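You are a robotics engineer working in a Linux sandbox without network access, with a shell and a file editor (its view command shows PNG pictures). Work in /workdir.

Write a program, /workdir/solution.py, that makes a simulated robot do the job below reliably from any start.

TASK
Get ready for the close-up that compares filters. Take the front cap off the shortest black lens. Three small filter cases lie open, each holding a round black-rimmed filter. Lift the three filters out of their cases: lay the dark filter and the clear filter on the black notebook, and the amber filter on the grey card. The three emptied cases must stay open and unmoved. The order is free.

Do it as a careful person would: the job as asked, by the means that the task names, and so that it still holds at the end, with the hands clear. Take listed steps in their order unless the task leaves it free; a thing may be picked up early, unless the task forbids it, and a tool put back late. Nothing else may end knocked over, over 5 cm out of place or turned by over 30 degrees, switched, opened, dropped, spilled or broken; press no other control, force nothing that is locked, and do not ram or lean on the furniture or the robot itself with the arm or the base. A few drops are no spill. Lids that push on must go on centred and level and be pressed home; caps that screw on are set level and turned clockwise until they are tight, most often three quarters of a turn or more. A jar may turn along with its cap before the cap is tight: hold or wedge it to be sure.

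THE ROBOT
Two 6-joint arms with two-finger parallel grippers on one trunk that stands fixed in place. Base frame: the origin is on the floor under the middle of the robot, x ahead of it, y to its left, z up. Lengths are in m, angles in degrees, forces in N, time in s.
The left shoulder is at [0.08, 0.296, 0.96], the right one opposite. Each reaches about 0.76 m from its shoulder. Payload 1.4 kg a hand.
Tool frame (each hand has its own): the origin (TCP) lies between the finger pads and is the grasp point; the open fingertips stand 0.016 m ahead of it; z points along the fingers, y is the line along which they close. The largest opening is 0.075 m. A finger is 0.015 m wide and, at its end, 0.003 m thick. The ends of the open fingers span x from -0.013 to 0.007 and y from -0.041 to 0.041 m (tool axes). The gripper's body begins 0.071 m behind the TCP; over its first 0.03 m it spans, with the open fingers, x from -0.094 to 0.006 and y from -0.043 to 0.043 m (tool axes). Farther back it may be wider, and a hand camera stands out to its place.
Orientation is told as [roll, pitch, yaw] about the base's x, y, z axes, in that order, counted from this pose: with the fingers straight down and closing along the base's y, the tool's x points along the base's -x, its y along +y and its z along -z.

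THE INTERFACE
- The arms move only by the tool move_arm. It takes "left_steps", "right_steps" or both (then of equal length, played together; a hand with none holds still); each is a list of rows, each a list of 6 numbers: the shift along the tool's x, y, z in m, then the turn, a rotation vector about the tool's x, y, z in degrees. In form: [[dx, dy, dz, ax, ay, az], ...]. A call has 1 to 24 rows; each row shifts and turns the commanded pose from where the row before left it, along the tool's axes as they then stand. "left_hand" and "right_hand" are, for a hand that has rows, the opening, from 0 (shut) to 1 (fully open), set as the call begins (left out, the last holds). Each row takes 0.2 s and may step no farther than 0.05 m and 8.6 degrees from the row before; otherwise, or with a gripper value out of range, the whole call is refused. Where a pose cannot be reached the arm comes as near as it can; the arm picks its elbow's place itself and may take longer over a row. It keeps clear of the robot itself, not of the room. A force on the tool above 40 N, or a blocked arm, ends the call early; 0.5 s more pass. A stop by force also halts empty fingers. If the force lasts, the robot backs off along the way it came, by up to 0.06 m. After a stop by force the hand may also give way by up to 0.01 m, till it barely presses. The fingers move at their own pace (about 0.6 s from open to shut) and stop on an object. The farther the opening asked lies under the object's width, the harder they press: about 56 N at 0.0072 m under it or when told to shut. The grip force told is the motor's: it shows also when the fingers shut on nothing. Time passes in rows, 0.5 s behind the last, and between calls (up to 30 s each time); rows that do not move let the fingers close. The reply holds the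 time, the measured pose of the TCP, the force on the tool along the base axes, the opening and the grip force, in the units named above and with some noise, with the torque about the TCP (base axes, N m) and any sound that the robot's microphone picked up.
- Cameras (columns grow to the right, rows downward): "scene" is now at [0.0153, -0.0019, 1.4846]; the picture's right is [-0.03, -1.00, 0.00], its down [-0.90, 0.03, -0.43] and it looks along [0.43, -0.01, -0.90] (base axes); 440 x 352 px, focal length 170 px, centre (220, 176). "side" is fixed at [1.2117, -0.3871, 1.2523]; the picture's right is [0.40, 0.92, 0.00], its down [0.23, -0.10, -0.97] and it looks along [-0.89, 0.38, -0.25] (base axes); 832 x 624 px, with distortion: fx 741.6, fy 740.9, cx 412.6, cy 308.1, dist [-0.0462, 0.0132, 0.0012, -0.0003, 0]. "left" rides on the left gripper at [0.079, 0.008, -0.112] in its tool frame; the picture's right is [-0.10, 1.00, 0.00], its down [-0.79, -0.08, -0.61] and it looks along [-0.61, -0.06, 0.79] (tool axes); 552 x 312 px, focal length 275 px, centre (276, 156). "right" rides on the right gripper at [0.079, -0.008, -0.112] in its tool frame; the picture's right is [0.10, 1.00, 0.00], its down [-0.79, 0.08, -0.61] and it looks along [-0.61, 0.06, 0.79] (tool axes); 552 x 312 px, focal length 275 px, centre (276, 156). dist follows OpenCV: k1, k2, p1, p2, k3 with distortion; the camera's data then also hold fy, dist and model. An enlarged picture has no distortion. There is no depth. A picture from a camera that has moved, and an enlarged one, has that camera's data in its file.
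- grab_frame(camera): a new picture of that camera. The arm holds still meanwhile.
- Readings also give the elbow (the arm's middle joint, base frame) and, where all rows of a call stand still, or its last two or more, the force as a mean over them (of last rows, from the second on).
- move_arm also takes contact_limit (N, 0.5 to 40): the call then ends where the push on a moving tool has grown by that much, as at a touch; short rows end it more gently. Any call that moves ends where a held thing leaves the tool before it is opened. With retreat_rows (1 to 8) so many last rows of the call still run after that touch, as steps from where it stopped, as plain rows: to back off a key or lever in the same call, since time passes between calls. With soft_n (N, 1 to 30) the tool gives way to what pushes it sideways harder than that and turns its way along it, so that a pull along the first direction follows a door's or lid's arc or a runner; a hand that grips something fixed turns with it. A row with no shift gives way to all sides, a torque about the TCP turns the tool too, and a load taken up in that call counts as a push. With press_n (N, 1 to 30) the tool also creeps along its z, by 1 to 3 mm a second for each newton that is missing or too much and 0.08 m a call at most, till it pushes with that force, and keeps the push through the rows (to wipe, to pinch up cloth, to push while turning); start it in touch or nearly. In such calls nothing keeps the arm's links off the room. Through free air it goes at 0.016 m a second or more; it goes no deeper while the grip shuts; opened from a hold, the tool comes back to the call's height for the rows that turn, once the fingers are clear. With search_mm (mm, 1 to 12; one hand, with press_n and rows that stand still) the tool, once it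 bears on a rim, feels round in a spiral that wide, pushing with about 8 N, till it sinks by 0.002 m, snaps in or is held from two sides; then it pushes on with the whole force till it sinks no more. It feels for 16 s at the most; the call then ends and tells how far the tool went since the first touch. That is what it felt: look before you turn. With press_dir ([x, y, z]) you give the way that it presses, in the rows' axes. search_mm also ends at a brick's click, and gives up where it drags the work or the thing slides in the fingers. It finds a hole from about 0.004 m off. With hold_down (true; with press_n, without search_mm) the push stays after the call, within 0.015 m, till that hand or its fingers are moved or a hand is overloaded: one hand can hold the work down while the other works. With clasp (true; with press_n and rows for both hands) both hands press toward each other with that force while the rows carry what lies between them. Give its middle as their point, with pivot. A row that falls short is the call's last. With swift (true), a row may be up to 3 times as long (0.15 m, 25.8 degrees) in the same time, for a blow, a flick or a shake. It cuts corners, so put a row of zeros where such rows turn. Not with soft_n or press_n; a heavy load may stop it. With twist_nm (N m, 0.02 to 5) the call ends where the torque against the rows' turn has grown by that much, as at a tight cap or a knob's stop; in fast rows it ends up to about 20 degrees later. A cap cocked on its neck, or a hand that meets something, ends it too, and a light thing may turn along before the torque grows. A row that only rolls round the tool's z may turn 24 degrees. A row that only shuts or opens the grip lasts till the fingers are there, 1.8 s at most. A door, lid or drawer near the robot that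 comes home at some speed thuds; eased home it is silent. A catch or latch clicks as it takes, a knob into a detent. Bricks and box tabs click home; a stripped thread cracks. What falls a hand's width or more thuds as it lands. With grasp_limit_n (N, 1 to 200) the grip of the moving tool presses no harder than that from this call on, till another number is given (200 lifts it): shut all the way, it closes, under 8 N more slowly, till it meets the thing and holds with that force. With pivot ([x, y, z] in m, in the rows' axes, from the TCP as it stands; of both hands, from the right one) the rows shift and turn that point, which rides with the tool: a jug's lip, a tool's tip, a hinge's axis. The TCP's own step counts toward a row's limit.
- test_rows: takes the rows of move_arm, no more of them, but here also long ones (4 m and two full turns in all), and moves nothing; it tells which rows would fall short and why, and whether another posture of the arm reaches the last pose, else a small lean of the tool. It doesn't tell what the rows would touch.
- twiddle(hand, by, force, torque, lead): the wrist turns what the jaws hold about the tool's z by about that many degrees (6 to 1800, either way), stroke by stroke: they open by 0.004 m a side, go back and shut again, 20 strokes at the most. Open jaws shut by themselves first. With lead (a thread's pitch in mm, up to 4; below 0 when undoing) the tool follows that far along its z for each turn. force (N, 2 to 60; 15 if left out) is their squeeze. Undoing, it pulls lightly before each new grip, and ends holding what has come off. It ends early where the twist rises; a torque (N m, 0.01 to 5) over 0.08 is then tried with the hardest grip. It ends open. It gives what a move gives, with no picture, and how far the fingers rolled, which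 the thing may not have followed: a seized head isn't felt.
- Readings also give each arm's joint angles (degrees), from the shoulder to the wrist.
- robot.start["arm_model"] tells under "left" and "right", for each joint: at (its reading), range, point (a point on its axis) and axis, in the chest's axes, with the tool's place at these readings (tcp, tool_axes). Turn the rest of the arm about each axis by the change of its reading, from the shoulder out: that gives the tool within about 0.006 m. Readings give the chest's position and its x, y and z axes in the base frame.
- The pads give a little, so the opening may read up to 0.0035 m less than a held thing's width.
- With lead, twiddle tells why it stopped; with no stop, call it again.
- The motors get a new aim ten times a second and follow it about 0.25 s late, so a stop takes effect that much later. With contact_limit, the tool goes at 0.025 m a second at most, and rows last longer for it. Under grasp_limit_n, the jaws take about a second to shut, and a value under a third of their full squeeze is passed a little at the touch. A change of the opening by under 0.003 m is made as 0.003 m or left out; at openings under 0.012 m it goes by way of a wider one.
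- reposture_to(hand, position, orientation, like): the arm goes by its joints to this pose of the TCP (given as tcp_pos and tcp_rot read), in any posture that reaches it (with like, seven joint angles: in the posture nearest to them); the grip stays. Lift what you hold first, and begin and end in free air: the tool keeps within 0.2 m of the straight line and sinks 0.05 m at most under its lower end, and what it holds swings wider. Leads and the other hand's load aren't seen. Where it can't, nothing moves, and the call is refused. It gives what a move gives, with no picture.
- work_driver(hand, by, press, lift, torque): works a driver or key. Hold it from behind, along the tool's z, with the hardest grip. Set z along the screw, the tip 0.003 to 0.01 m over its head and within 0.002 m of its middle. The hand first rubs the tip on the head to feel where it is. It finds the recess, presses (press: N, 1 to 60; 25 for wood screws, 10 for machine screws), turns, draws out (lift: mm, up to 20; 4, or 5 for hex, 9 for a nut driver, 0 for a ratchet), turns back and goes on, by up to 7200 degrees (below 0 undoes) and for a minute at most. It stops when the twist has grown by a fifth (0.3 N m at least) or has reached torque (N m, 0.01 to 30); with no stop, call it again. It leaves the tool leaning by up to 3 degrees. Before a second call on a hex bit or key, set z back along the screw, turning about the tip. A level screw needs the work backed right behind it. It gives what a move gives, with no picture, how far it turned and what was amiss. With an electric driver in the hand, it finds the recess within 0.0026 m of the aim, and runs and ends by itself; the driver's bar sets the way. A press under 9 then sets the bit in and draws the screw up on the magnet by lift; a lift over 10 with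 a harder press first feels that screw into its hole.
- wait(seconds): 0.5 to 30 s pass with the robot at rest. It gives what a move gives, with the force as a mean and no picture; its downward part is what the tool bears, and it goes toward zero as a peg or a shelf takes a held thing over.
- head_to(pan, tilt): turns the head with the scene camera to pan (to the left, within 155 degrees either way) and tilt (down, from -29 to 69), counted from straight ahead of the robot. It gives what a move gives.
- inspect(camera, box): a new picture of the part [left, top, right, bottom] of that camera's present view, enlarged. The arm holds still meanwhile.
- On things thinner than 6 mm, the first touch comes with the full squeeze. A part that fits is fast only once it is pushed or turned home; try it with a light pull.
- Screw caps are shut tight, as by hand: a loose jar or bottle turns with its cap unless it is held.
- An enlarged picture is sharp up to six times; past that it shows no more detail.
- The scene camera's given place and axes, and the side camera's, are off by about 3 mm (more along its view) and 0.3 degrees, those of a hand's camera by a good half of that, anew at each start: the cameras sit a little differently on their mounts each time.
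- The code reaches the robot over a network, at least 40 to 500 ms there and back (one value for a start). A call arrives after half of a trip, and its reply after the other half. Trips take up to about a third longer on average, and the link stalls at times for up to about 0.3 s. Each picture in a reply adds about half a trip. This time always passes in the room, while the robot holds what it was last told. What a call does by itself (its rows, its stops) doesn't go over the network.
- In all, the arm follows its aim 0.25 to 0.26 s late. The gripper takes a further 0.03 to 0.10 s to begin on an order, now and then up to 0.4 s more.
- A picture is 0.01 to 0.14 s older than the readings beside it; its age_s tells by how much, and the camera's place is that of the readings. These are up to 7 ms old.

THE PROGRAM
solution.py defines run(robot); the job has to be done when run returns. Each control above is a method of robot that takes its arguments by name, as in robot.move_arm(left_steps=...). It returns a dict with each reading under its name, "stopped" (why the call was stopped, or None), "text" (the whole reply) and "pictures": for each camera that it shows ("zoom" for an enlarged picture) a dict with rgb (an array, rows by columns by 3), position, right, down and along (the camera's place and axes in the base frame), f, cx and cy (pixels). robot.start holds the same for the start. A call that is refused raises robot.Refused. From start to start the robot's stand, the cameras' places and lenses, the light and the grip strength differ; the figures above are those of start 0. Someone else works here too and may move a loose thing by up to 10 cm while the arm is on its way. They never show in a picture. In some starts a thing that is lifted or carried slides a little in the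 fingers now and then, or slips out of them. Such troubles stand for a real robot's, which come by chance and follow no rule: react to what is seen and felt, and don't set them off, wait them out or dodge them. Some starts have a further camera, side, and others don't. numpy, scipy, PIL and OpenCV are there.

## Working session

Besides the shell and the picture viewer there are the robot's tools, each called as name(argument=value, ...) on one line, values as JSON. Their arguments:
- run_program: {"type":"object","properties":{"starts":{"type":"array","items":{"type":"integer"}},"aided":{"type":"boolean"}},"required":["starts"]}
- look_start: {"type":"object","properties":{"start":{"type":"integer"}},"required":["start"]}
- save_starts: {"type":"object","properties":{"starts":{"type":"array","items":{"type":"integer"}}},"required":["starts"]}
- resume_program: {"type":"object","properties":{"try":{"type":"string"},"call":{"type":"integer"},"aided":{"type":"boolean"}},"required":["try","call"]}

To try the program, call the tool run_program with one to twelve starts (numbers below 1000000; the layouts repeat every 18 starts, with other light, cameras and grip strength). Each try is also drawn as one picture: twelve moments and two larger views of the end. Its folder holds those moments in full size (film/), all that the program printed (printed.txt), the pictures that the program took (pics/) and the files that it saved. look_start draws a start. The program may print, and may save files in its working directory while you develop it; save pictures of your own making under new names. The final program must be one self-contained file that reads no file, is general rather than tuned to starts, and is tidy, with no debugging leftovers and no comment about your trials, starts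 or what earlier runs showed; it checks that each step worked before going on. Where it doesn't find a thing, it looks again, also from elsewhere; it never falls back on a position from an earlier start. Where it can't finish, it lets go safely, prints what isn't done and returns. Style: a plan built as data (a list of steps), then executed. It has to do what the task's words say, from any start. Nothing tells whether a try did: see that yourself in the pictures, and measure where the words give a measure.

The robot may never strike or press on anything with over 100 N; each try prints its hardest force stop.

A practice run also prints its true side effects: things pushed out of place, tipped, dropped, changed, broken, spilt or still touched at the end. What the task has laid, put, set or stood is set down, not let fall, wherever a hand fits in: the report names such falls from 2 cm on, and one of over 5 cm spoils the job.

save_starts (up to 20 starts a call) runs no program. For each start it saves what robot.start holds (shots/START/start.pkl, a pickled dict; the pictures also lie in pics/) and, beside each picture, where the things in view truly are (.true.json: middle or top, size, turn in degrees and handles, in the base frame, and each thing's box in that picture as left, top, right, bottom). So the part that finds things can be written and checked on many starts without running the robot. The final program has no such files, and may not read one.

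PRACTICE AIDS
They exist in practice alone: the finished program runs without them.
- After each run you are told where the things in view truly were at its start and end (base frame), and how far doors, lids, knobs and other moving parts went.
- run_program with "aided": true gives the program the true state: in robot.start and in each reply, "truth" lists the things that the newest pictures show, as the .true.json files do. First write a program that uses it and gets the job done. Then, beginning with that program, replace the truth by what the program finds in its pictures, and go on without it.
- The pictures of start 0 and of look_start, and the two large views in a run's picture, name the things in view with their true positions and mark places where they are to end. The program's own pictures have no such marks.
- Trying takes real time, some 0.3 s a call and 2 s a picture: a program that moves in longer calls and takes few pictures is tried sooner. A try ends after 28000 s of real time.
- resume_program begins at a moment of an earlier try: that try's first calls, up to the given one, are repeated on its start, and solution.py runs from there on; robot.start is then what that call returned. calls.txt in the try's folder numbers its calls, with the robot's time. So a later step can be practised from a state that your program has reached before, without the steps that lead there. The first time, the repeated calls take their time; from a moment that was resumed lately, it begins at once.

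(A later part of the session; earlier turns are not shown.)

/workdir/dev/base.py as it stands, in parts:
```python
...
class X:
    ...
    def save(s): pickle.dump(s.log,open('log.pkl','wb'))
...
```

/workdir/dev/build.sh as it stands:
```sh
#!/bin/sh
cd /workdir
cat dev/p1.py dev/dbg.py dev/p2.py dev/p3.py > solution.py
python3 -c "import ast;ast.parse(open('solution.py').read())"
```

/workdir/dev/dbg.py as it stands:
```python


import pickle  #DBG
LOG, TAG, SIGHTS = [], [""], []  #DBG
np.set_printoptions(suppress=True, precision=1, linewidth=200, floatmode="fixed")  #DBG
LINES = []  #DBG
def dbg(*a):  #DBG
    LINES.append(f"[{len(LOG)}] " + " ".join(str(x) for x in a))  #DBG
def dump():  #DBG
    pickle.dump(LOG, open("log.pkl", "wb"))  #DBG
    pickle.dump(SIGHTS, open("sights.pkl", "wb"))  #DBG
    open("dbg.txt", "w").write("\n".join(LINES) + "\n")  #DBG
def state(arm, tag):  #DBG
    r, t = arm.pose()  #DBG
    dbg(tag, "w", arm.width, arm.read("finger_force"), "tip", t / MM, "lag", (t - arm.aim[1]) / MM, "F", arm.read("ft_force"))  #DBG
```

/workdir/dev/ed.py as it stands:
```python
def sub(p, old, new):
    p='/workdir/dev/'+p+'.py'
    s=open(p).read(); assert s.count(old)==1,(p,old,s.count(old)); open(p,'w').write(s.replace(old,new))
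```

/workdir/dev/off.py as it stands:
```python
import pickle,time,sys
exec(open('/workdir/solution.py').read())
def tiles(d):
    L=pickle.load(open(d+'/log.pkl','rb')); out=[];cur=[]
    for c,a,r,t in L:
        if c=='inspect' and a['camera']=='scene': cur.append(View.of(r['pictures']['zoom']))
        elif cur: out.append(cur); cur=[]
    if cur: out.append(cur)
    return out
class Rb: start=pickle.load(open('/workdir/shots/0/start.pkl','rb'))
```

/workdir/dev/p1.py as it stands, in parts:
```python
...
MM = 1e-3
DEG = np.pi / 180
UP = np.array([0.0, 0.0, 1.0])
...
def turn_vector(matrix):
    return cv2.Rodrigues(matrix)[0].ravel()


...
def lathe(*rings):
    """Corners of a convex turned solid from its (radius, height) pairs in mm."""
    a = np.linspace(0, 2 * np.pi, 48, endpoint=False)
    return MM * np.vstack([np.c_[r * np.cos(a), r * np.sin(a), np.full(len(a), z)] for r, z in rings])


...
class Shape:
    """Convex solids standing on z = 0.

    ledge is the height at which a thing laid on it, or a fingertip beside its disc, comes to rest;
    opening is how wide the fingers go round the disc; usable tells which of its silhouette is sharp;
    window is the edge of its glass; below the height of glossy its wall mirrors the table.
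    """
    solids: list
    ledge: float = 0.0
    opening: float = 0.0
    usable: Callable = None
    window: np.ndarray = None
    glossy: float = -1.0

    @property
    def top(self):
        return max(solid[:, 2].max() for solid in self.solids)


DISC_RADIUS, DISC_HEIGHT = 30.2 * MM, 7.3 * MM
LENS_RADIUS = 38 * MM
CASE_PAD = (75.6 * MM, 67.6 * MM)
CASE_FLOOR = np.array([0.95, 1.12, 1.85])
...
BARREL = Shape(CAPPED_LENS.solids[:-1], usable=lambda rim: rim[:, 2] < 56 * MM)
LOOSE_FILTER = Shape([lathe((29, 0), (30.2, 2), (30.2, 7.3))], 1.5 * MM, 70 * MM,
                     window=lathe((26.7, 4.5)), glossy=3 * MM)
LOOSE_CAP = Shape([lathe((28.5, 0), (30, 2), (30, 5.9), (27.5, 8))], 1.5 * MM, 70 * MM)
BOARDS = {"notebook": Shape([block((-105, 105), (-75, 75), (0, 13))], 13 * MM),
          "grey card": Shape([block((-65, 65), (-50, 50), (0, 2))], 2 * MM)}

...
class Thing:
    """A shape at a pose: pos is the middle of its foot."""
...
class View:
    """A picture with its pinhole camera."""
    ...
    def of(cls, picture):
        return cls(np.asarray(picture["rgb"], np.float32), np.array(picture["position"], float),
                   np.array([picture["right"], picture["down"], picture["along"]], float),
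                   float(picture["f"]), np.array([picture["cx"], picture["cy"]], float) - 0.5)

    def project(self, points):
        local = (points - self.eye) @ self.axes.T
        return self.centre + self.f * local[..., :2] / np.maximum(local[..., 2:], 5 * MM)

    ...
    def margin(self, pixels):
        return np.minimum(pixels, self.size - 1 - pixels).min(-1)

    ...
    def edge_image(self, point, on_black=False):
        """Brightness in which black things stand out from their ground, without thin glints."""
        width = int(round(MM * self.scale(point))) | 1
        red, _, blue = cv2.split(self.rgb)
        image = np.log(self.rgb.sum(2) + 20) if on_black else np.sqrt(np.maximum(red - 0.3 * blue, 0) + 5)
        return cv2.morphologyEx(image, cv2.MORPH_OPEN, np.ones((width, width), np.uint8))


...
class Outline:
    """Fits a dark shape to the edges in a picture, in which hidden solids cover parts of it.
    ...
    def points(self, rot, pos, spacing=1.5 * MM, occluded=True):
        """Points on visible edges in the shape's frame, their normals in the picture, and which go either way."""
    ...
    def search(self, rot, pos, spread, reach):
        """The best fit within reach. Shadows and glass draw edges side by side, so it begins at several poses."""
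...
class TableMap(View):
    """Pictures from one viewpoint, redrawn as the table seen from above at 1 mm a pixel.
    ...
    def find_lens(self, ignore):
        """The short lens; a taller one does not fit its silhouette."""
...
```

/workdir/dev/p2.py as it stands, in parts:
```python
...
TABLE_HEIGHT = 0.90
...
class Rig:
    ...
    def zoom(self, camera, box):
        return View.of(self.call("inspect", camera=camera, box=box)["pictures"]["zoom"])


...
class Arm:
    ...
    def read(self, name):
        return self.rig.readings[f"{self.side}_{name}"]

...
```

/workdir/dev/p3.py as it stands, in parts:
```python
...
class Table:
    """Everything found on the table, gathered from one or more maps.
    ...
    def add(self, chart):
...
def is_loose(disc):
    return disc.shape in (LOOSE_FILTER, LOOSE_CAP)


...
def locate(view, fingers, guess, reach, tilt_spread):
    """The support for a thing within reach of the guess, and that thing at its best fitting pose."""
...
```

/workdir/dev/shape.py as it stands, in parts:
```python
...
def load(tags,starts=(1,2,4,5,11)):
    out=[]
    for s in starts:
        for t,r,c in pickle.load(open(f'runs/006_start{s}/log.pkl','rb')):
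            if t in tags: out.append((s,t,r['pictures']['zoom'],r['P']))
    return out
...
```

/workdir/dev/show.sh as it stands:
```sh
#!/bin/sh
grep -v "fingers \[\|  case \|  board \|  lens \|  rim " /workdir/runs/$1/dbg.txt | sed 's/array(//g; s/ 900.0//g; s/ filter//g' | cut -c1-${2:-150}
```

View /tmp/m.png

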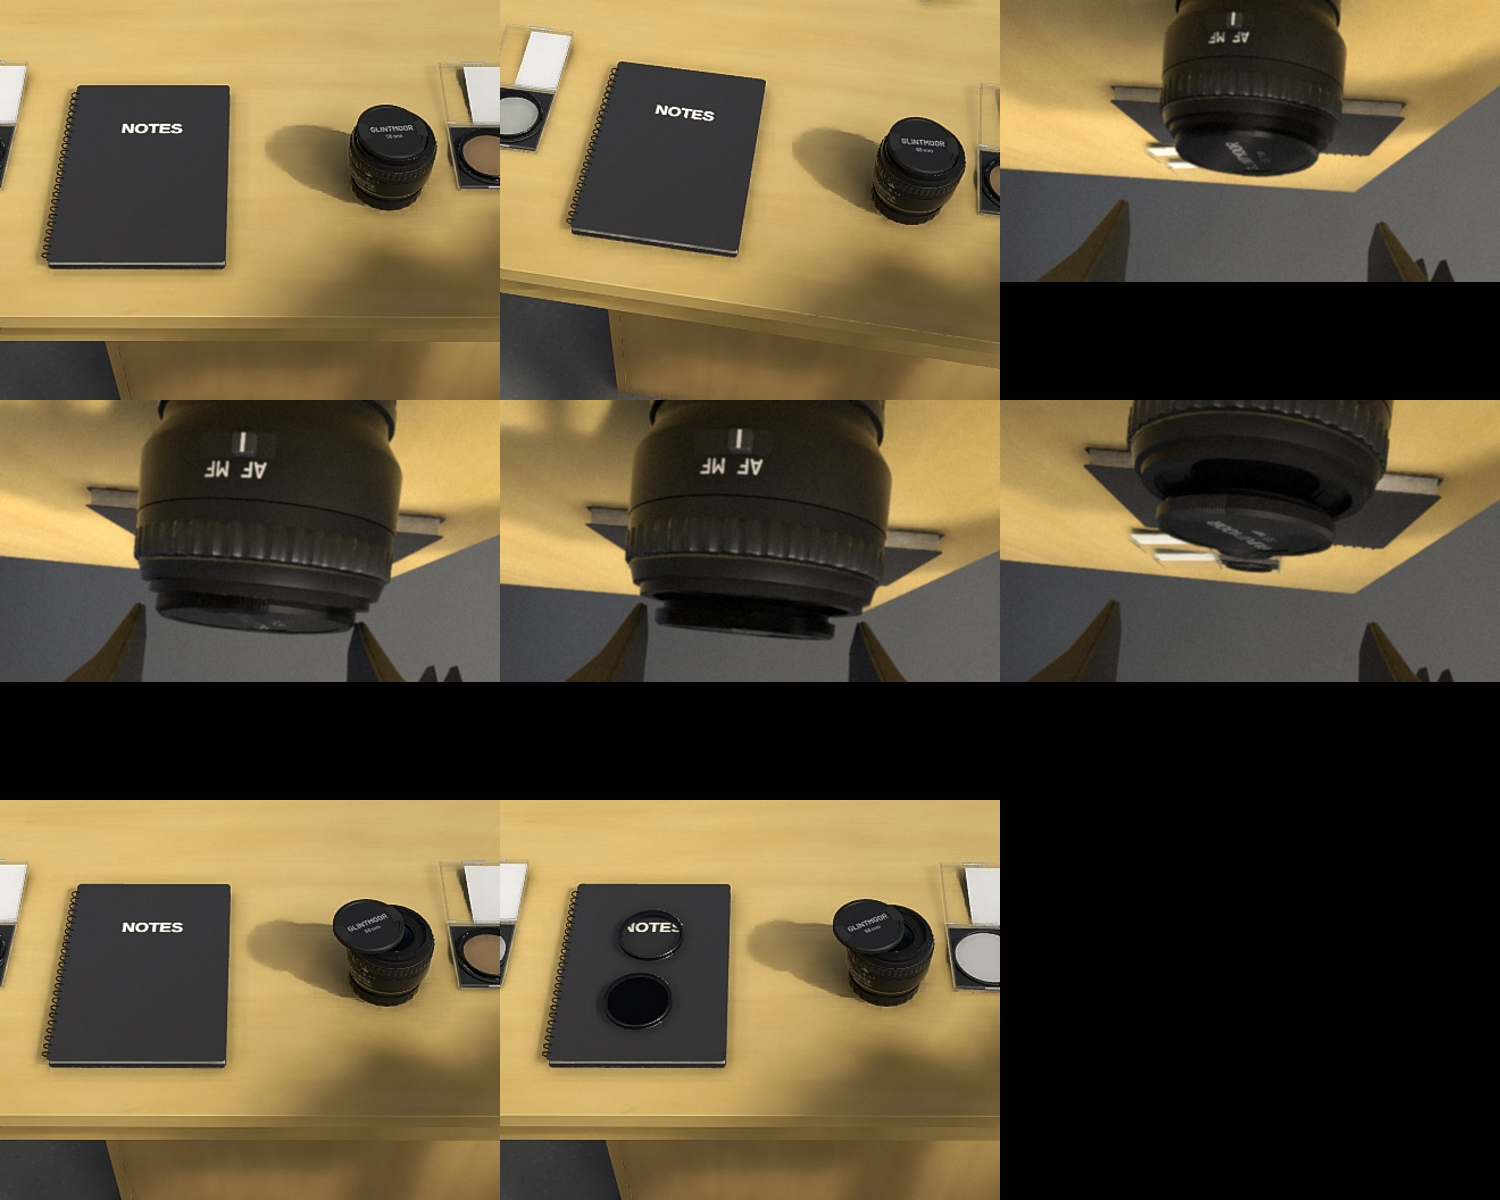

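```bash
cd /workdir; grep -H "front cap" runs/*/printed.txt | cut -c1-170; echo; grep -c "left the tool" runs/0[23]*/printed.txt | tr '\n' ' '; echo; sed -n 50,62p runs/034_start16/calls.txt | cut -c1-200; cat dev/ov.py; cat dev/ed.py; cat dev/survey_only.py
```

```text
runs/008_start2/printed.txt:front cap: the hand camera does not find it where it was
runs/013_start2/printed.txt:front cap: the right arm stopped: out of reach
runs/014_start5/printed.txt:front cap: the right arm stopped: stopped in row 16 (right hand): the held thing left the tool; the commanded pose is now the measured one
runs/034_start16/printed.txt:front cap: the right arm stopped: stopped in row 5 (right hand): the held thing left the tool; the commanded pose is now the measured one
runs/034_start16/printed.txt:front cap: the fingers do not close on its rim

runs/020_start7/printed.txt:1 runs/021_start7/printed.txt:1 runs/022_start7/printed.txt:0 runs/023_start0/printed.txt:0 runs/023_start4/printed.txt:1 runs/023_start5/printed.txt:1 runs/024_start0/printed.txt:0 runs/024_start2/printed.txt:0 runs/024_start4/printed.txt:0 runs/024_start5/printed.txt:0 runs/025_start1/printed.txt:0 runs/025_start3/printed.txt:0 runs/025_start6/printed.txt:0 runs/026_start0/printed.txt:0 runs/026_start2/printed.txt:0 runs/026_start4/printed.txt:0 runs/026_start5/printed.txt:0 runs/027_start1/printed.txt:0 runs/027_start2/printed.txt:0 runs/028_start0/printed.txt:3 runs/028_start2/printed.txt:0 runs/028_start4/printed.txt:1 runs/028_start5/printed.txt:2 runs/029_start0/printed.txt:1 runs/029_start2/printed.txt:1 runs/029_start4/printed.txt:0 runs/029_start5/printed.txt:0 runs/030_start10/printed.txt:0 runs/030_start12/printed.txt:0 runs/030_start8/printed.txt:2 runs/030_start9/printed.txt:0 runs/031_start5/printed.txt:0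 runs/032_start4/printed.txt:0 runs/032_start5/printed.txt:0 runs/033_start4/printed.txt:0 runs/034_start13/printed.txt:0 runs/034_start14/printed.txt:1 runs/034_start15/printed.txt:0 runs/034_start16/printed.txt:2 runs/034_start17/printed.txt:0 runs/034_start20/printed.txt:0 runs/034_start21/printed.txt:0 runs/034_start22/printed.txt:1 
50 84.1 s move_arm
51 86.0 s move_arm
52 87.6 s move_arm
53 93.2 s move_arm
54 95.1 s move_arm
55 96.3 s move_arm
56 98.1 s move_arm
57 99.1 s move_arm
58 104.7 s move_arm
59 105.8 s move_arm
60 107.1 s head_to
61 107.4 s grab_frame
62 107.8 s inspect
# overlay of logged sightings: python3 dev/ov.py RUN:idx ...
exec(open('/workdir/dev/off.py').read())
ims=[]; cache={}
for a in sys.argv[1:]:
    d,k=a.split(':'); k=int(k)
    if d not in cache: cache={d:(pickle.load(open(f'/workdir/runs/{d}/sights.pkl','rb')),pickle.load(open(f'/workdir/runs/{d}/log.pkl','rb')))}
    S,L=cache[d]; k=min(s[0] for s in S if s[0]>=k)
    v=View.of(L[k-1][2]['pictures']['zoom']); im=np.ascontiguousarray((255*(v.rgb/255)**.55).astype(np.uint8)[...,::-1]); txt=f'{d[4:]}:{k}'
    for s,c in zip([s for s in S if s[0]==k],[(0,0,255),(0,255,0)]):
        v.eye=s[1]; txt+=f' {s[7]:.2f}'
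        for p in v.project(s[2]): cv2.circle(im,tuple(int(round(x)) for x in p),1,c,-1)
        if s[3] is not None: cv2.drawMarker(im,tuple(int(x) for x in v.project(s[3][0])),c,cv2.MARKER_CROSS,10)
    cv2.putText(im,txt,(3,14),0,.5,(255,0,0),1); ims.append(im)
if len(ims)%2: ims.append(ims[0]*0)
cv2.imwrite('/tmp/m.png',np.vstack([np.hstack(ims[i:i+2]) for i in range(0,len(ims),2)]))
def sub(p, old, new):
    p='/workdir/dev/'+p+'.py'
    s=open(p).read(); assert s.count(old)==1,(p,old,s.count(old)); open(p,'w').write(s.replace(old,new))

def run(robot):
    rig = Rig(robot); maps = []
    try:
        for arm in rig.arms: arm.park()
        for chart in charts(rig):
            table = Table({}); table.add(chart)
            print({k[:5]: d.pos[:2] / MM for k, d in table.discs.items()}, {k: d.pos[:2] / MM for k, d in table.boards.items()}, [c.pos[:2] / MM for c in table.cases], table.missing())
            im = np.ascontiguousarray((255 * np.clip(chart.rgb * [200, 165, 95] / 255, 0, 1) ** 0.6).astype(np.uint8)); im[~chart.known] //= 2
            maps.append(im[::2, ::2, ::-1])
        cv2.imwrite("maps.png", np.vstack([np.hstack(maps[:2]), np.hstack(maps[2:])]))
    finally:
        dump()
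```

```bash
cd /workdir; python - <<E
from PIL import Image
import glob
rows=[]
for s in (13,14,15,17,20,21,22):
    d=f'runs/034_start{s}/pics/'
    z=sorted(glob.glob(d+'*zoom.png'))[-3:]
    ims=[Image.open(f).convert('RGB') for f in z[::-1]]
    ims=[i.resize((int(i.width*230/i.height),230)) for i in ims]
    r=Image.new('RGB',(sum(i.width for i in ims),230)); x=0
    for i in ims: r.paste(i,(x,0)); x+=i.width
    rows.append(r)
W=max(r.width for r in rows)
m=Image.new('RGB',(2*W,230*4))
for k,r in enumerate(rows): m.paste(r,(W*(k%2),230*(k//2)))
m.save('/tmp/m.png'); print(m.size)
E
```

```text
(1722, 920)
```

View /tmp/m.png

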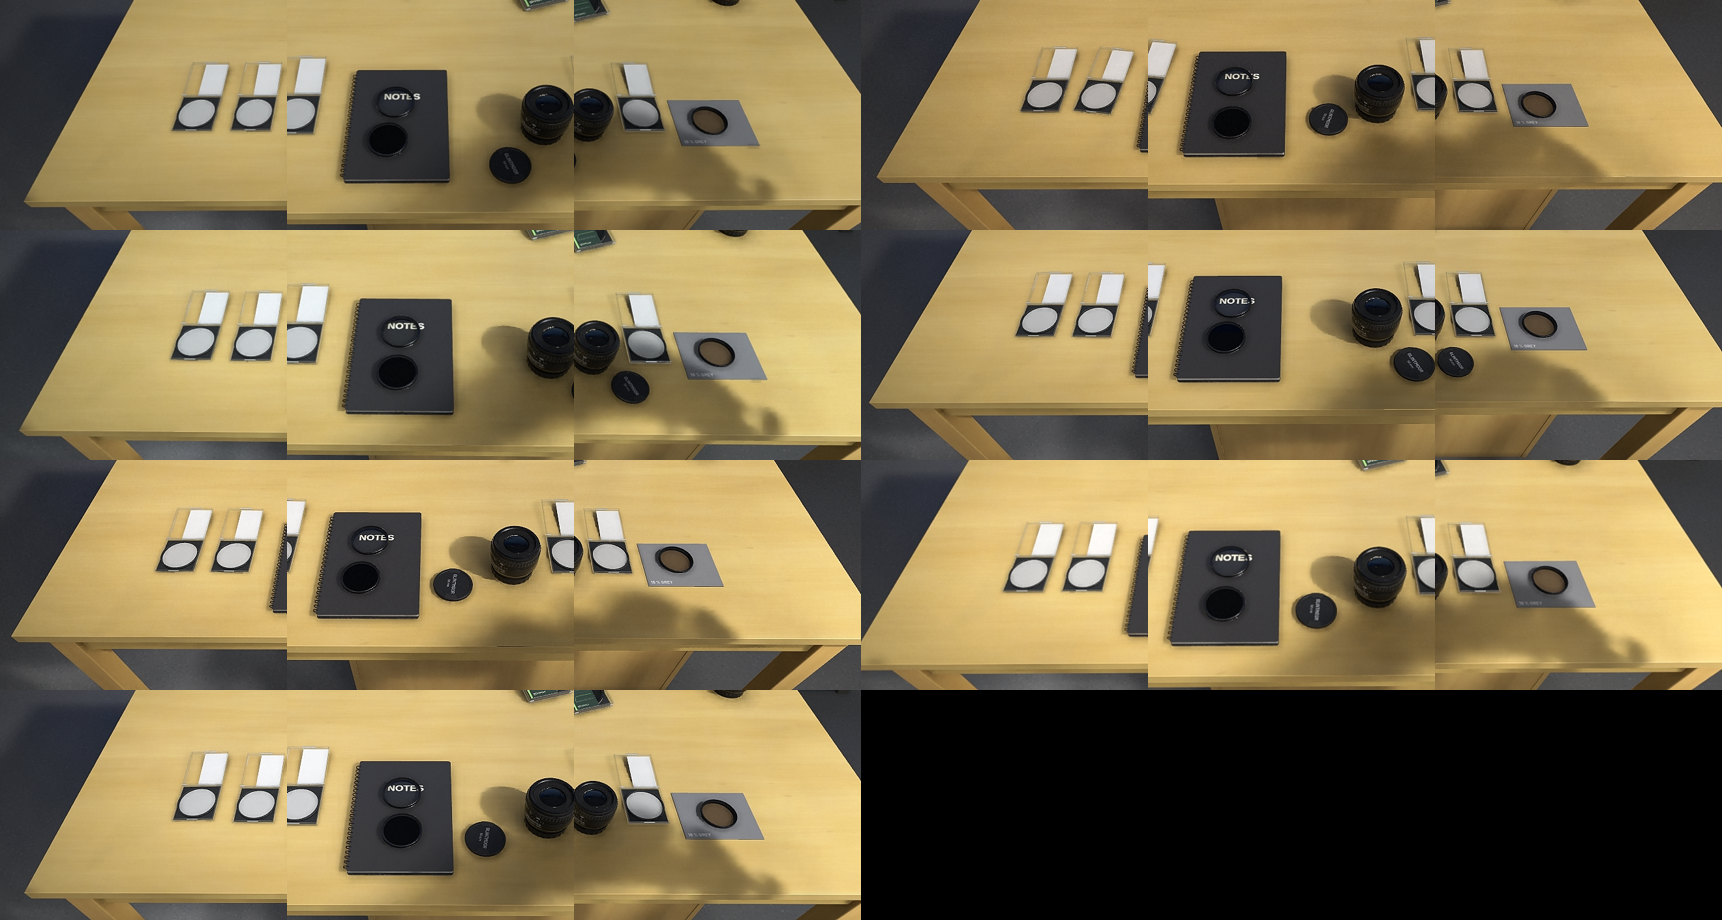

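```bash
cd /workdir; cat dev/off.py; cp dev/p1.py dev/p1_034.py; cp dev/p2.py dev/p2_034.py; cp dev/p3.py dev/p3_034.py; sed -n 1,60p dev/bench.py; dev/show.sh 034_start16 | sed -n '/\[147\]/,/\[160\]/p'
```

```text
import pickle,time,sys
exec(open('/workdir/solution.py').read())
def tiles(d):
    L=pickle.load(open(d+'/log.pkl','rb')); out=[];cur=[]
    for c,a,r,t in L:
        if c=='inspect' and a['camera']=='scene': cur.append(View.of(r['pictures']['zoom']))
        elif cur: out.append(cur); cur=[]
    if cur: out.append(cur)
    return out
class Rb: start=pickle.load(open('/workdir/shots/0/start.pkl','rb'))
import sys,os; A=sys.argv[1:]; sys.argv=['x']
exec(open('/workdir/dev/off.py').read())
dbg=lambda *a:None
class O2(Outline):
    W=1.0; EITHER=False; RINGS=[]
    def points(self, rot, pos, spacing=1.5*MM, occluded=True):
        p,n,e=Outline.points(self,rot,pos,spacing,occluded); self.isw=e
        if self.RINGS:
            sh=self.shape
            for r in self.RINGS:
                self.shape=Shape([],window=r); p2,n2,e2=Outline.points(self,rot,pos,spacing,occluded); self.shape=sh
                near=(p2@rot.T)@(self.view.eye-pos)>0
                p,n,e=np.vstack([p,p2[near]]),np.vstack([n,n2[near]]),np.r_[e,e2[near]]; self.isw=np.r_[self.isw,np.zeros(near.sum(),bool)]
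        if self.EITHER==1: e=e|True
        if self.EITHER==2: e=e|(p[:,2]<3*MM)
        return p,n,e
    def support(self, rot, pos):
        points, normals, either = self.points(rot, pos)
        if len(points) < 20: return 0.0
        slope = sample(self.fine, self.view.project(points @ rot.T + pos))
        strength = np.linalg.norm(slope, axis=1) + 1e-9
        along = (slope * normals).sum(1) / strength
        return float(np.average(along ** 8 * (either | (along > 0)) * strength / (strength + self.faint),weights=np.where(self.isw,self.W,1)))
def draw(v,o,r,p,txt):
    im=np.ascontiguousarray((255*(v.rgb/255)**.55).astype(np.uint8)[...,::-1])
    for q in v.project(o.points(r,p,2.5*MM)[0]@r.T+p): cv2.circle(im,tuple(int(round(x)) for x in q),1,(0,0,255),-1)
    cv2.putText(im,txt,(3,14),0,.5,(255,0,0),1); return im
def sheet(ims,n=3,s=0.66):
    ims=[cv2.resize(i,None,fx=s,fy=s,interpolation=cv2.INTER_AREA) for i in ims]
    while len(ims)%n: ims.append(ims[0]*0)
    cv2.imwrite('/tmp/m.png',np.vstack([np.hstack(ims[i:i+n]) for i in range(0,len(ims),n)]))
WIN=Shape([],window=LOOSE_FILTER.window)
[147]   sight C [ 535.4 -112.7  901.9] [ 0.3 -1.0 -0.0] 0.66
[147]  seen [-0.2  0.6 -0.4 -0.6]
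[148]  shut w 0.0542 0.1 tip [ 534.0 -112.8  965.5] lag [ 1.4 -1.8 -6.3] F [6.1, -0.5, 1.4]
[152]   sight C [ 536.4 -115.2  905.0] [ 0.5 -1.3 -0.0] 0.5
[152] TROUBLE the fingers do not close on its rim
[160]   refine 0.91
```

```bash
cd /workdir/dev; python - <<'E'
from ed import sub
sub('p1','''LOOSE_CAP = Shape([lathe((28.5, 0), (30, 2), (30, 5.9), (27.5, 8))], 1.5 * MM, 70 * MM)
''','''LOOSE_CAP = Shape([lathe((28.5, 0), (30, 2), (30, 5.9), (27.5, 8))], 1.5 * MM, 70 * MM)
PERCHED_CAP = Shape(LOOSE_CAP.solids, 3.5 * MM, 65 * MM, lambda rim: rim[:, 2] > 2.5 * MM)
''')
sub('p1','''    @property
    def corners(self):
        return np.vstack(self.shape.solids) @ self.rot.T + self.pos
''','''    @property
    def solids(self):
        return [solid @ self.rot.T + self.pos for solid in self.shape.solids]

    @property
    def corners(self):
        return np.vstack(self.solids)
''')
sub('p3','''    return disc.shape in (LOOSE_FILTER, LOOSE_CAP)''','''    return disc.shape in (LOOSE_FILTER, LOOSE_CAP, PERCHED_CAP)''')
E
cd ..; dev/build.sh; cat > dev/perch.py <<'E'
# offline fit of the perched cap: python dev/perch.py RUN:call ...
import sys; A=sys.argv[1:]; sys.argv=['x']
exec(open('/workdir/dev/off.py').read())
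dbg=lambda *a:None
ims=[]; cache={}
for a in A:
    d,k=a.split(':'); k=int(k)
    if d not in cache: cache={d:(pickle.load(open(f'/workdir/runs/{d}/sights.pkl','rb')),pickle.load(open(f'/workdir/runs/{d}/log.pkl','rb')))}
    S,L=cache[d]; s=[s for s in S if s[0]>=k][0]; k=s[0]
    v=View.of(L[k-1][2]['pictures']['zoom']); v.eye=s[1]
    sup,lens=locate(v,[],Thing(BARREL,s[5],s[6]),6*MM,3.5*DEG)
    t=time.time()
    res=[]
    for off in np.vstack([lathe((20,0))[::8],np.zeros(3)]):
        g=Thing(PERCHED_CAP,lens.face+lens.rot@off,lens.rot)
        o=Outline(v,v.edge_image(g.pos,True),g.shape,g.pos,lens.solids)
        rot,pos,su=o.search(g.rot,g.pos,[10*MM,10*MM,2*MM,4*DEG,4*DEG,1e-5],10*MM)
        res.append((su,rot,pos))
    res.sort(key=lambda r:-r[0])
    print(a,round(sup,2),[ (round(r[0],2),((r[2]-lens.face)@lens.rot/MM).round(1).tolist()) for r in res[:3]],(turn_vector(res[0][1]@lens.rot.T)/DEG).round(1),round(time.time()-t,1))
    im=np.ascontiguousarray((255*(v.rgb/255)**.55).astype(np.uint8)[...,::-1])
    su,r,p=res[0]
    for q in v.project(o.points(r,p)[0]@r.T+p): cv2.circle(im,tuple(int(round(x)) for x in q),1,(0,0,255),-1)
    ob=Outline(v,v.edge_image(lens.pos),BARREL,lens.pos)
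    for q in v.project(ob.points(lens.rot,lens.pos)[0]@lens.rot.T+lens.pos): cv2.circle(im,tuple(int(round(x)) for x in q),1,(0,255,0),-1)
    cv2.putText(im,f'{a[4:]} {su:.2f}',(3,14),0,.5,(255,0,0),1); ims.append(im)
while len(ims)%3: ims.append(ims[0]*0)
cv2.imwrite('/tmp/m.png',np.vstack([np.hstack(ims[i:i+3]) for i in range(0,len(ims),3)]))
E
python dev/perch.py 034_start16:{13,16,81,84,99,117,133,140,152}
```

```text
034_start16:13 0.7 [(0.41, [11.9, 12.2, -2.6]), (0.39, [12.5, -1.3, -0.5]), (0.39, [14.3, -21.7, -1.0])] [-1.5  3.9 -0.0] 0.4
034_start16:16 0.57 [(0.33, [11.5, 5.8, -4.0]), (0.19, [-15.5, -6.1, -2.5]), (0.09, [21.2, -9.4, -3.0])] [-5.9  0.7 -0.0] 0.4
034_start16:81 0.68 [(0.96, [0.4, -7.1, -2.9]), (0.95, [-1.5, -17.8, -1.0]), (0.95, [1.1, 2.6, -4.5])] [2.1 0.0 0.0] 0.4
034_start16:84 0.57 [(0.92, [1.3, 0.5, -4.5]), (0.9, [1.6, 10.0, -4.6]), (0.9, [3.9, 15.4, -4.9])] [ 3.5 -0.2  0.0] 0.5
034_start16:99 0.69 [(0.85, [2.6, 11.0, -1.7]), (0.85, [2.4, 8.9, -1.4]), (0.78, [2.0, -0.9, -0.1])] [-3.8 -0.3  0.0] 0.5
034_start16:117 0.63 [(0.93, [-3.3, 18.9, -1.7]), (0.93, [-3.4, 18.7, -1.7]), (0.79, [-1.8, 3.0, 0.3])] [-3.6 -0.4 -0.0] 0.5
034_start16:133 0.79 [(0.8, [3.0, 15.1, -0.4]), (0.78, [2.6, 14.1, -0.3]), (0.68, [4.6, -0.1, 2.0])] [-0.7  0.6  0.0] 0.6
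034_start16:140 0.67 [(0.89, [2.7, 21.2, 0.9]), (0.89, [2.7, 21.2, 0.8]), (0.77, [4.1, 8.0, 1.7])] [-1.8 -0.1 -0.0] 0.4
034_start16:152 0.82 [(0.61, [4.2, -9.2, 3.9]), (0.61, [2.6, 15.2, 0.1]), (0.58, [3.5, -12.1, 4.3])] [1.7 2.6 0.0] 0.5
```

View /tmp/m.png

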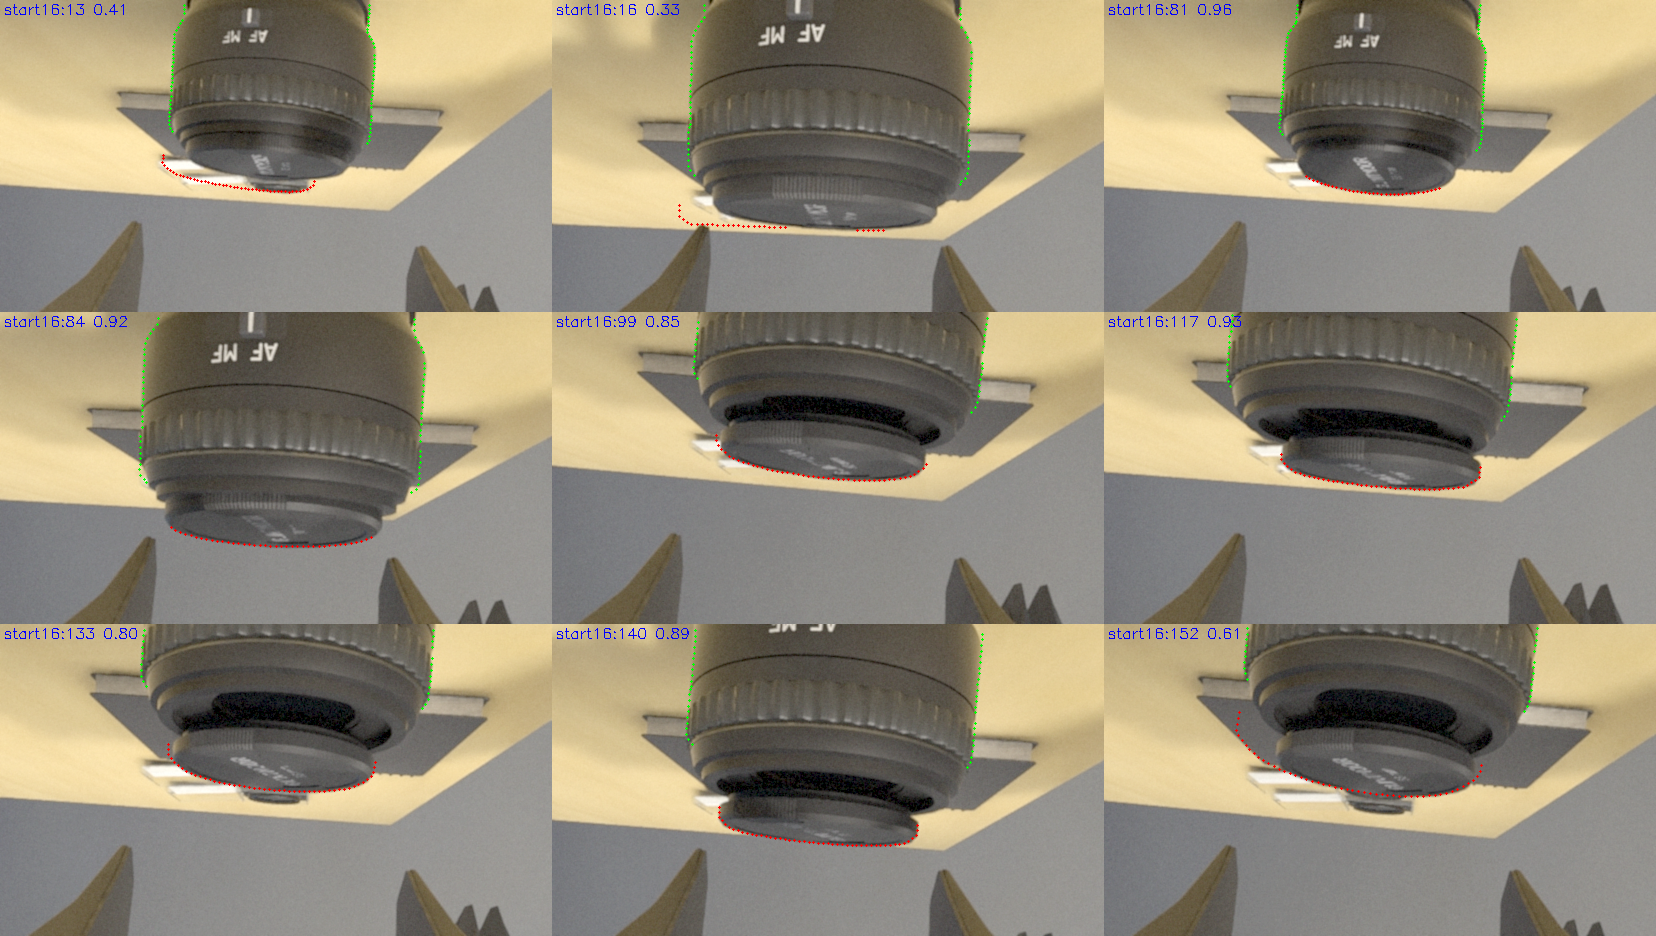

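```bash
cd /workdir; cat > dev/perch2.py <<'E'
import sys,glob; A=sys.argv[1:]; sys.argv=['x']
exec(open('/workdir/dev/off.py').read())
dbg=lambda *a:None
import os
if not os.path.exists('/tmp/capviews.pkl'):
    D=[]
    for d in sorted(glob.glob('runs/03[04]_*'))+sorted(glob.glob('runs/029_*')):
        S,L=pickle.load(open(d+'/sights.pkl','rb')),pickle.load(open(d+'/log.pkl','rb'))
        side=L[S[0][0]-1][1]['camera']; own=[]
        for s in S:
            if L[s[0]-1][1].get('camera')!=side: break
            own.append(s)
        for tag,s in (('look',own[0]),('hover',own[1]),('hover',own[-2])):
            p=L[s[0]-1][2]['pictures']['zoom']
            D.append((d[5:],tag,{k:p[k] for k in ('rgb','position','right','down','along','f','cx','cy')},s[1],s[5],s[6]))
    pickle.dump(D,open('/tmp/capviews.pkl','wb'))
D=pickle.load(open('/tmp/capviews.pkl','rb'))
sol=LOOSE_CAP.solids
V={'top':Shape(sol,usable=lambda r:r[:,2]>2.5*MM),
   'top1.5':Shape(sol,usable=lambda r:r[:,2]>2.01*MM),
   'win':Shape(sol,usable=lambda r:r[:,2]>2.5*MM,window=lathe((27.5,8))),
   'win2':Shape(sol,usable=lambda r:r[:,2]>2.5*MM,window=lathe((30,5.9))),
   'all':Shape([lathe((30,2),(30,5.9),(27.5,8))],glossy=2.5*MM)}
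for name,shape in V.items():
    rng=np.random.default_rng(0); out={'look':[],'hover':[]}
    for d,tag,p,eye,pos,rot in D:
        v=View.of(p); v.eye=eye
        true=pos+rot[:,2]*61*MM
        fwd=(true-eye)*[1,1,0]; fwd/=np.linalg.norm(fwd); fr=np.array([fwd,np.cross(UP,fwd),UP])
        for k in range(2):
            g=Thing(shape,true+(rng.uniform(-1,1,3)*[12,4,2]*MM)@fr,rot)
            o=Outline(v,v.edge_image(g.pos,True),g.shape,g.pos)
            r,q,su=o.search(g.rot,g.pos,[10*MM,10*MM,10*MM,1.5*DEG,1.5*DEG,1e-5],6*MM)
            out[tag].append(np.r_[fr@(q-true)/MM,su])
    for tag,e in out.items():
        e=np.array(e); print(name,tag,'med',np.median(e,0).round(2).tolist(),'p10/90 depth',np.percentile(e[:,0],[0,10,90,100]).round(1),'lat',np.percentile(abs(e[:,1]),[90,100]).round(1),'z',np.percentile(e[:,2],[10,90]).round(1),'supmin',round(e[:,3].min(),2))
E
time python dev/perch2.py
```

```text
top look med [-1.2, 0.11, 0.11, 0.77] p10/90 depth [-15.2  -7.6   3.6  10.0] lat [0.7 2.0] z [-0.7  1.0] supmin 0.52
top hover med [-1.0, 0.06, 0.07, 0.78] p10/90 depth [-15.5  -5.7   2.3   5.6] lat [0.6 3.0] z [-0.3  0.8] supmin 0.55
top1.5 look med [-1.72, 0.07, 0.15, 0.76] p10/90 depth [-15.2  -7.7   3.6  10.3] lat [0.8 2.0] z [-0.7  1.1] supmin 0.52
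top1.5 hover med [-1.04, 0.06, 0.1, 0.77] p10/90 depth [-16.0  -5.9   2.6   4.9] lat [0.7 3.0] z [-0.4  0.9] supmin 0.55
win look med [-8.61, -0.07, 0.86, 0.73] p10/90 depth [-12.3 -10.6   0.0   4.7] lat [1.1 9.8] z [-0.9  1.5] supmin 0.59
win hover med [-2.12, 0.12, 0.2, 0.67] p10/90 depth [-17.1  -8.4   2.9  20.6] lat [0.7 2.2] z [-0.3  0.9] supmin 0.52
win2 look med [1.8, 0.42, 0.04, 0.66] p10/90 depth [-9.1 -3.3  5.3  8.6] lat [1.3 1.6] z [-0.3  1.1] supmin 0.53
win2 hover med [-1.16, 0.06, 0.09, 0.68] p10/90 depth [-11.8  -3.9   4.4   6.1] lat [0.9 2.8] z [-0.2  0.6] supmin 0.54
all look med [-7.36, -0.25, 0.95, 0.69] p10/90 depth [-22.1 -18.1  -2.9  15.1] lat [0.8 1.5] z [-0.5  1.9] supmin 0.54
all hover med [-2.14, -0.04, 0.12, 0.71] p10/90 depth [-20.9 -12.3   6.4  15.3] lat [0.5 1.3] z [-0.5  1.5] supmin 0.57
real	0m25.565s
user	0m25.089s
sys	0m0.384s
```

```bash
cd /workdir; python - <<'E'
import sys; sys.argv=['x']
exec(open('/workdir/dev/off.py').read())
ims=[]
for d,ks,pos in (('034_start16',(0,1,2,3),(530,-118)),('034_start13',(0,),(480,-170)),('034_start14',(0,),(530,-120)),('034_start15',(0,),(480,-120)),('034_start20',(0,1),(530,-120)),('034_start17',(0,),(480,-120))):
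    T=tiles('runs/'+d)
    ch=TableMap(T[0],TABLE_HEIGHT); lens=ch.find_lens([])
    for k in ks:
        v=max(T[k],key=lambda v:v.margin(v.project(lens.face)))
        c=v.project(lens.face).astype(int); im=np.pad(v.rgb,((80,80),(80,80),(0,0)))[c[1]+10:c[1]+160,c[0]+5:c[0]+155]
        im=np.clip((np.log(im+4)-np.log(8))/(np.log(120)-np.log(8)),0,1)*255
        ims.append(cv2.resize(im.astype(np.uint8)[...,::-1],None,fx=2.2,fy=2.2,interpolation=cv2.INTER_CUBIC))
cv2.imwrite('/tmp/m.png',np.vstack([np.hstack(ims[i:i+5]) for i in range(0,len(ims),5)]))
E
```

```text
Traceback (most recent call last):
  File "<stdin>", line 8, in <module>
  File "<stdin>", line 8, in <lambda>
AttributeError: 'NoneType' object has no attribute 'face'
```

View /tmp/m.png

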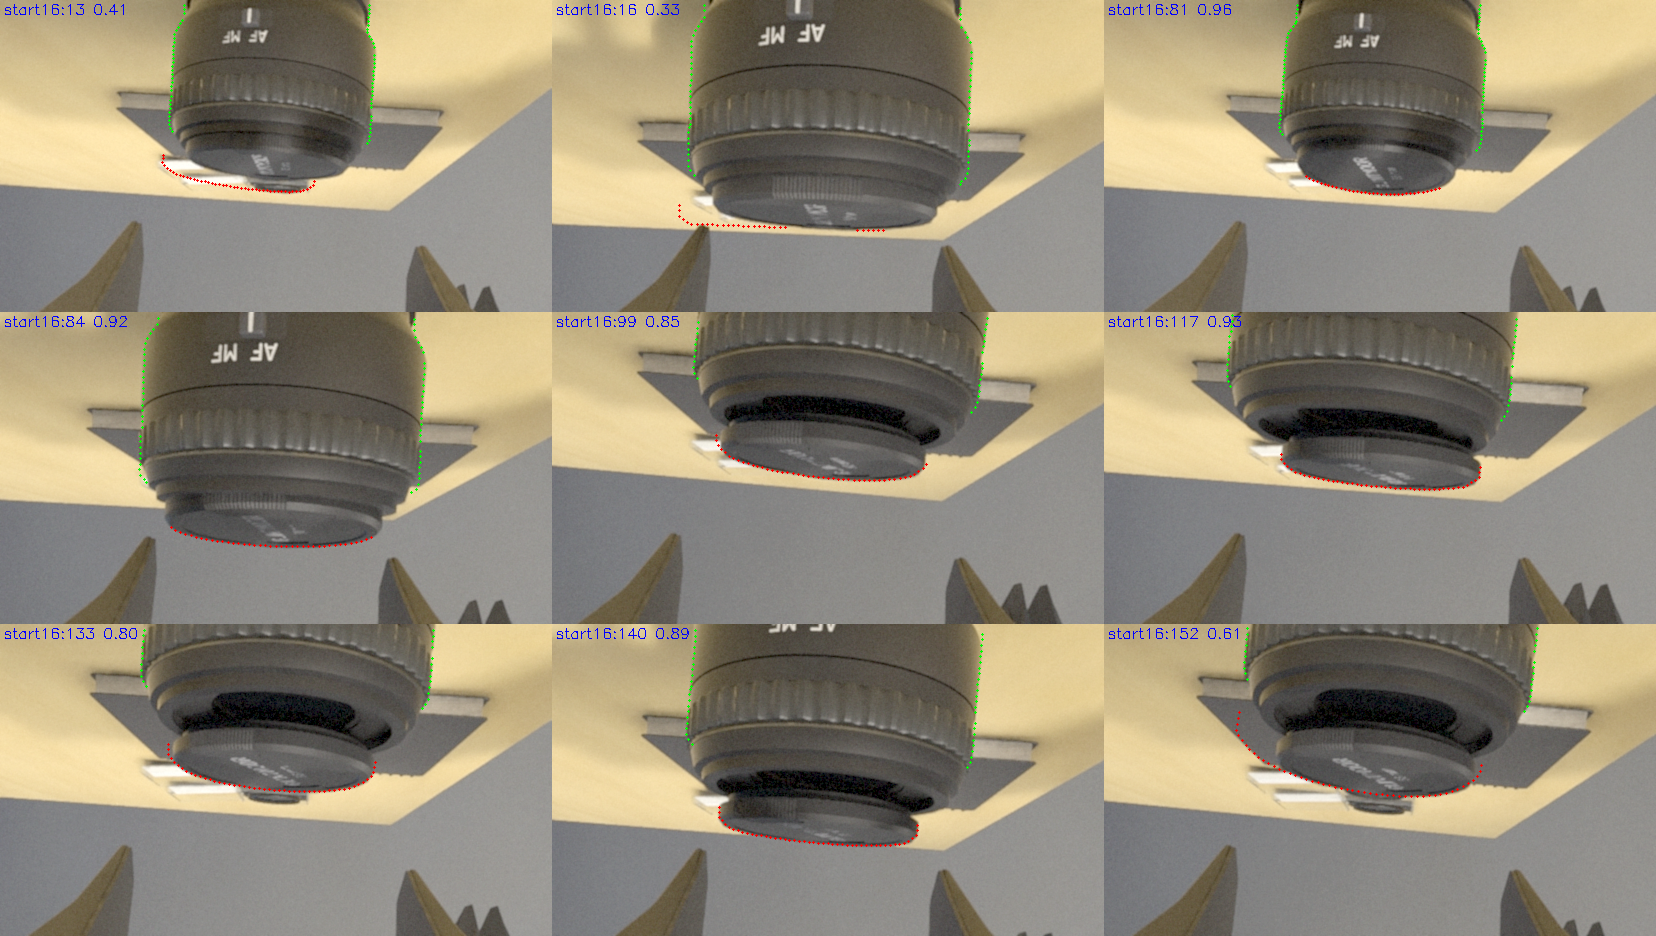

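```bash
cd /workdir; python - <<'E'
import sys; sys.argv=['x']
exec(open('/workdir/dev/off.py').read())
ims=[]
for d,ks in (('034_start16',(0,1,2,3)),('034_start13',(0,)),('034_start14',(0,)),('034_start15',(0,)),('034_start20',(0,1)),('034_start17',(0,))):
    T=tiles('runs/'+d)
    tb=Table({}); tb.add(TableMap(T[0],TABLE_HEIGHT)); lens=tb.lens
    for k in ks:
        v=max(T[k],key=lambda v:v.margin(v.project(lens.face)))
        c=v.project(lens.face).astype(int); im=np.pad(v.rgb,((80,80),(80,80),(0,0)))[c[1]+10:c[1]+160,c[0]+5:c[0]+155]
        im=np.clip((np.log(im+4)-np.log(8))/(np.log(120)-np.log(8)),0,1)*255
        ims.append(cv2.resize(im.astype(np.uint8)[...,::-1],None,fx=2.2,fy=2.2,interpolation=cv2.INTER_CUBIC))
cv2.imwrite('/tmp/m2.png',np.vstack([np.hstack(ims[i:i+5]) for i in range(0,len(ims),5)]))
E
```

```text
(no output)
```

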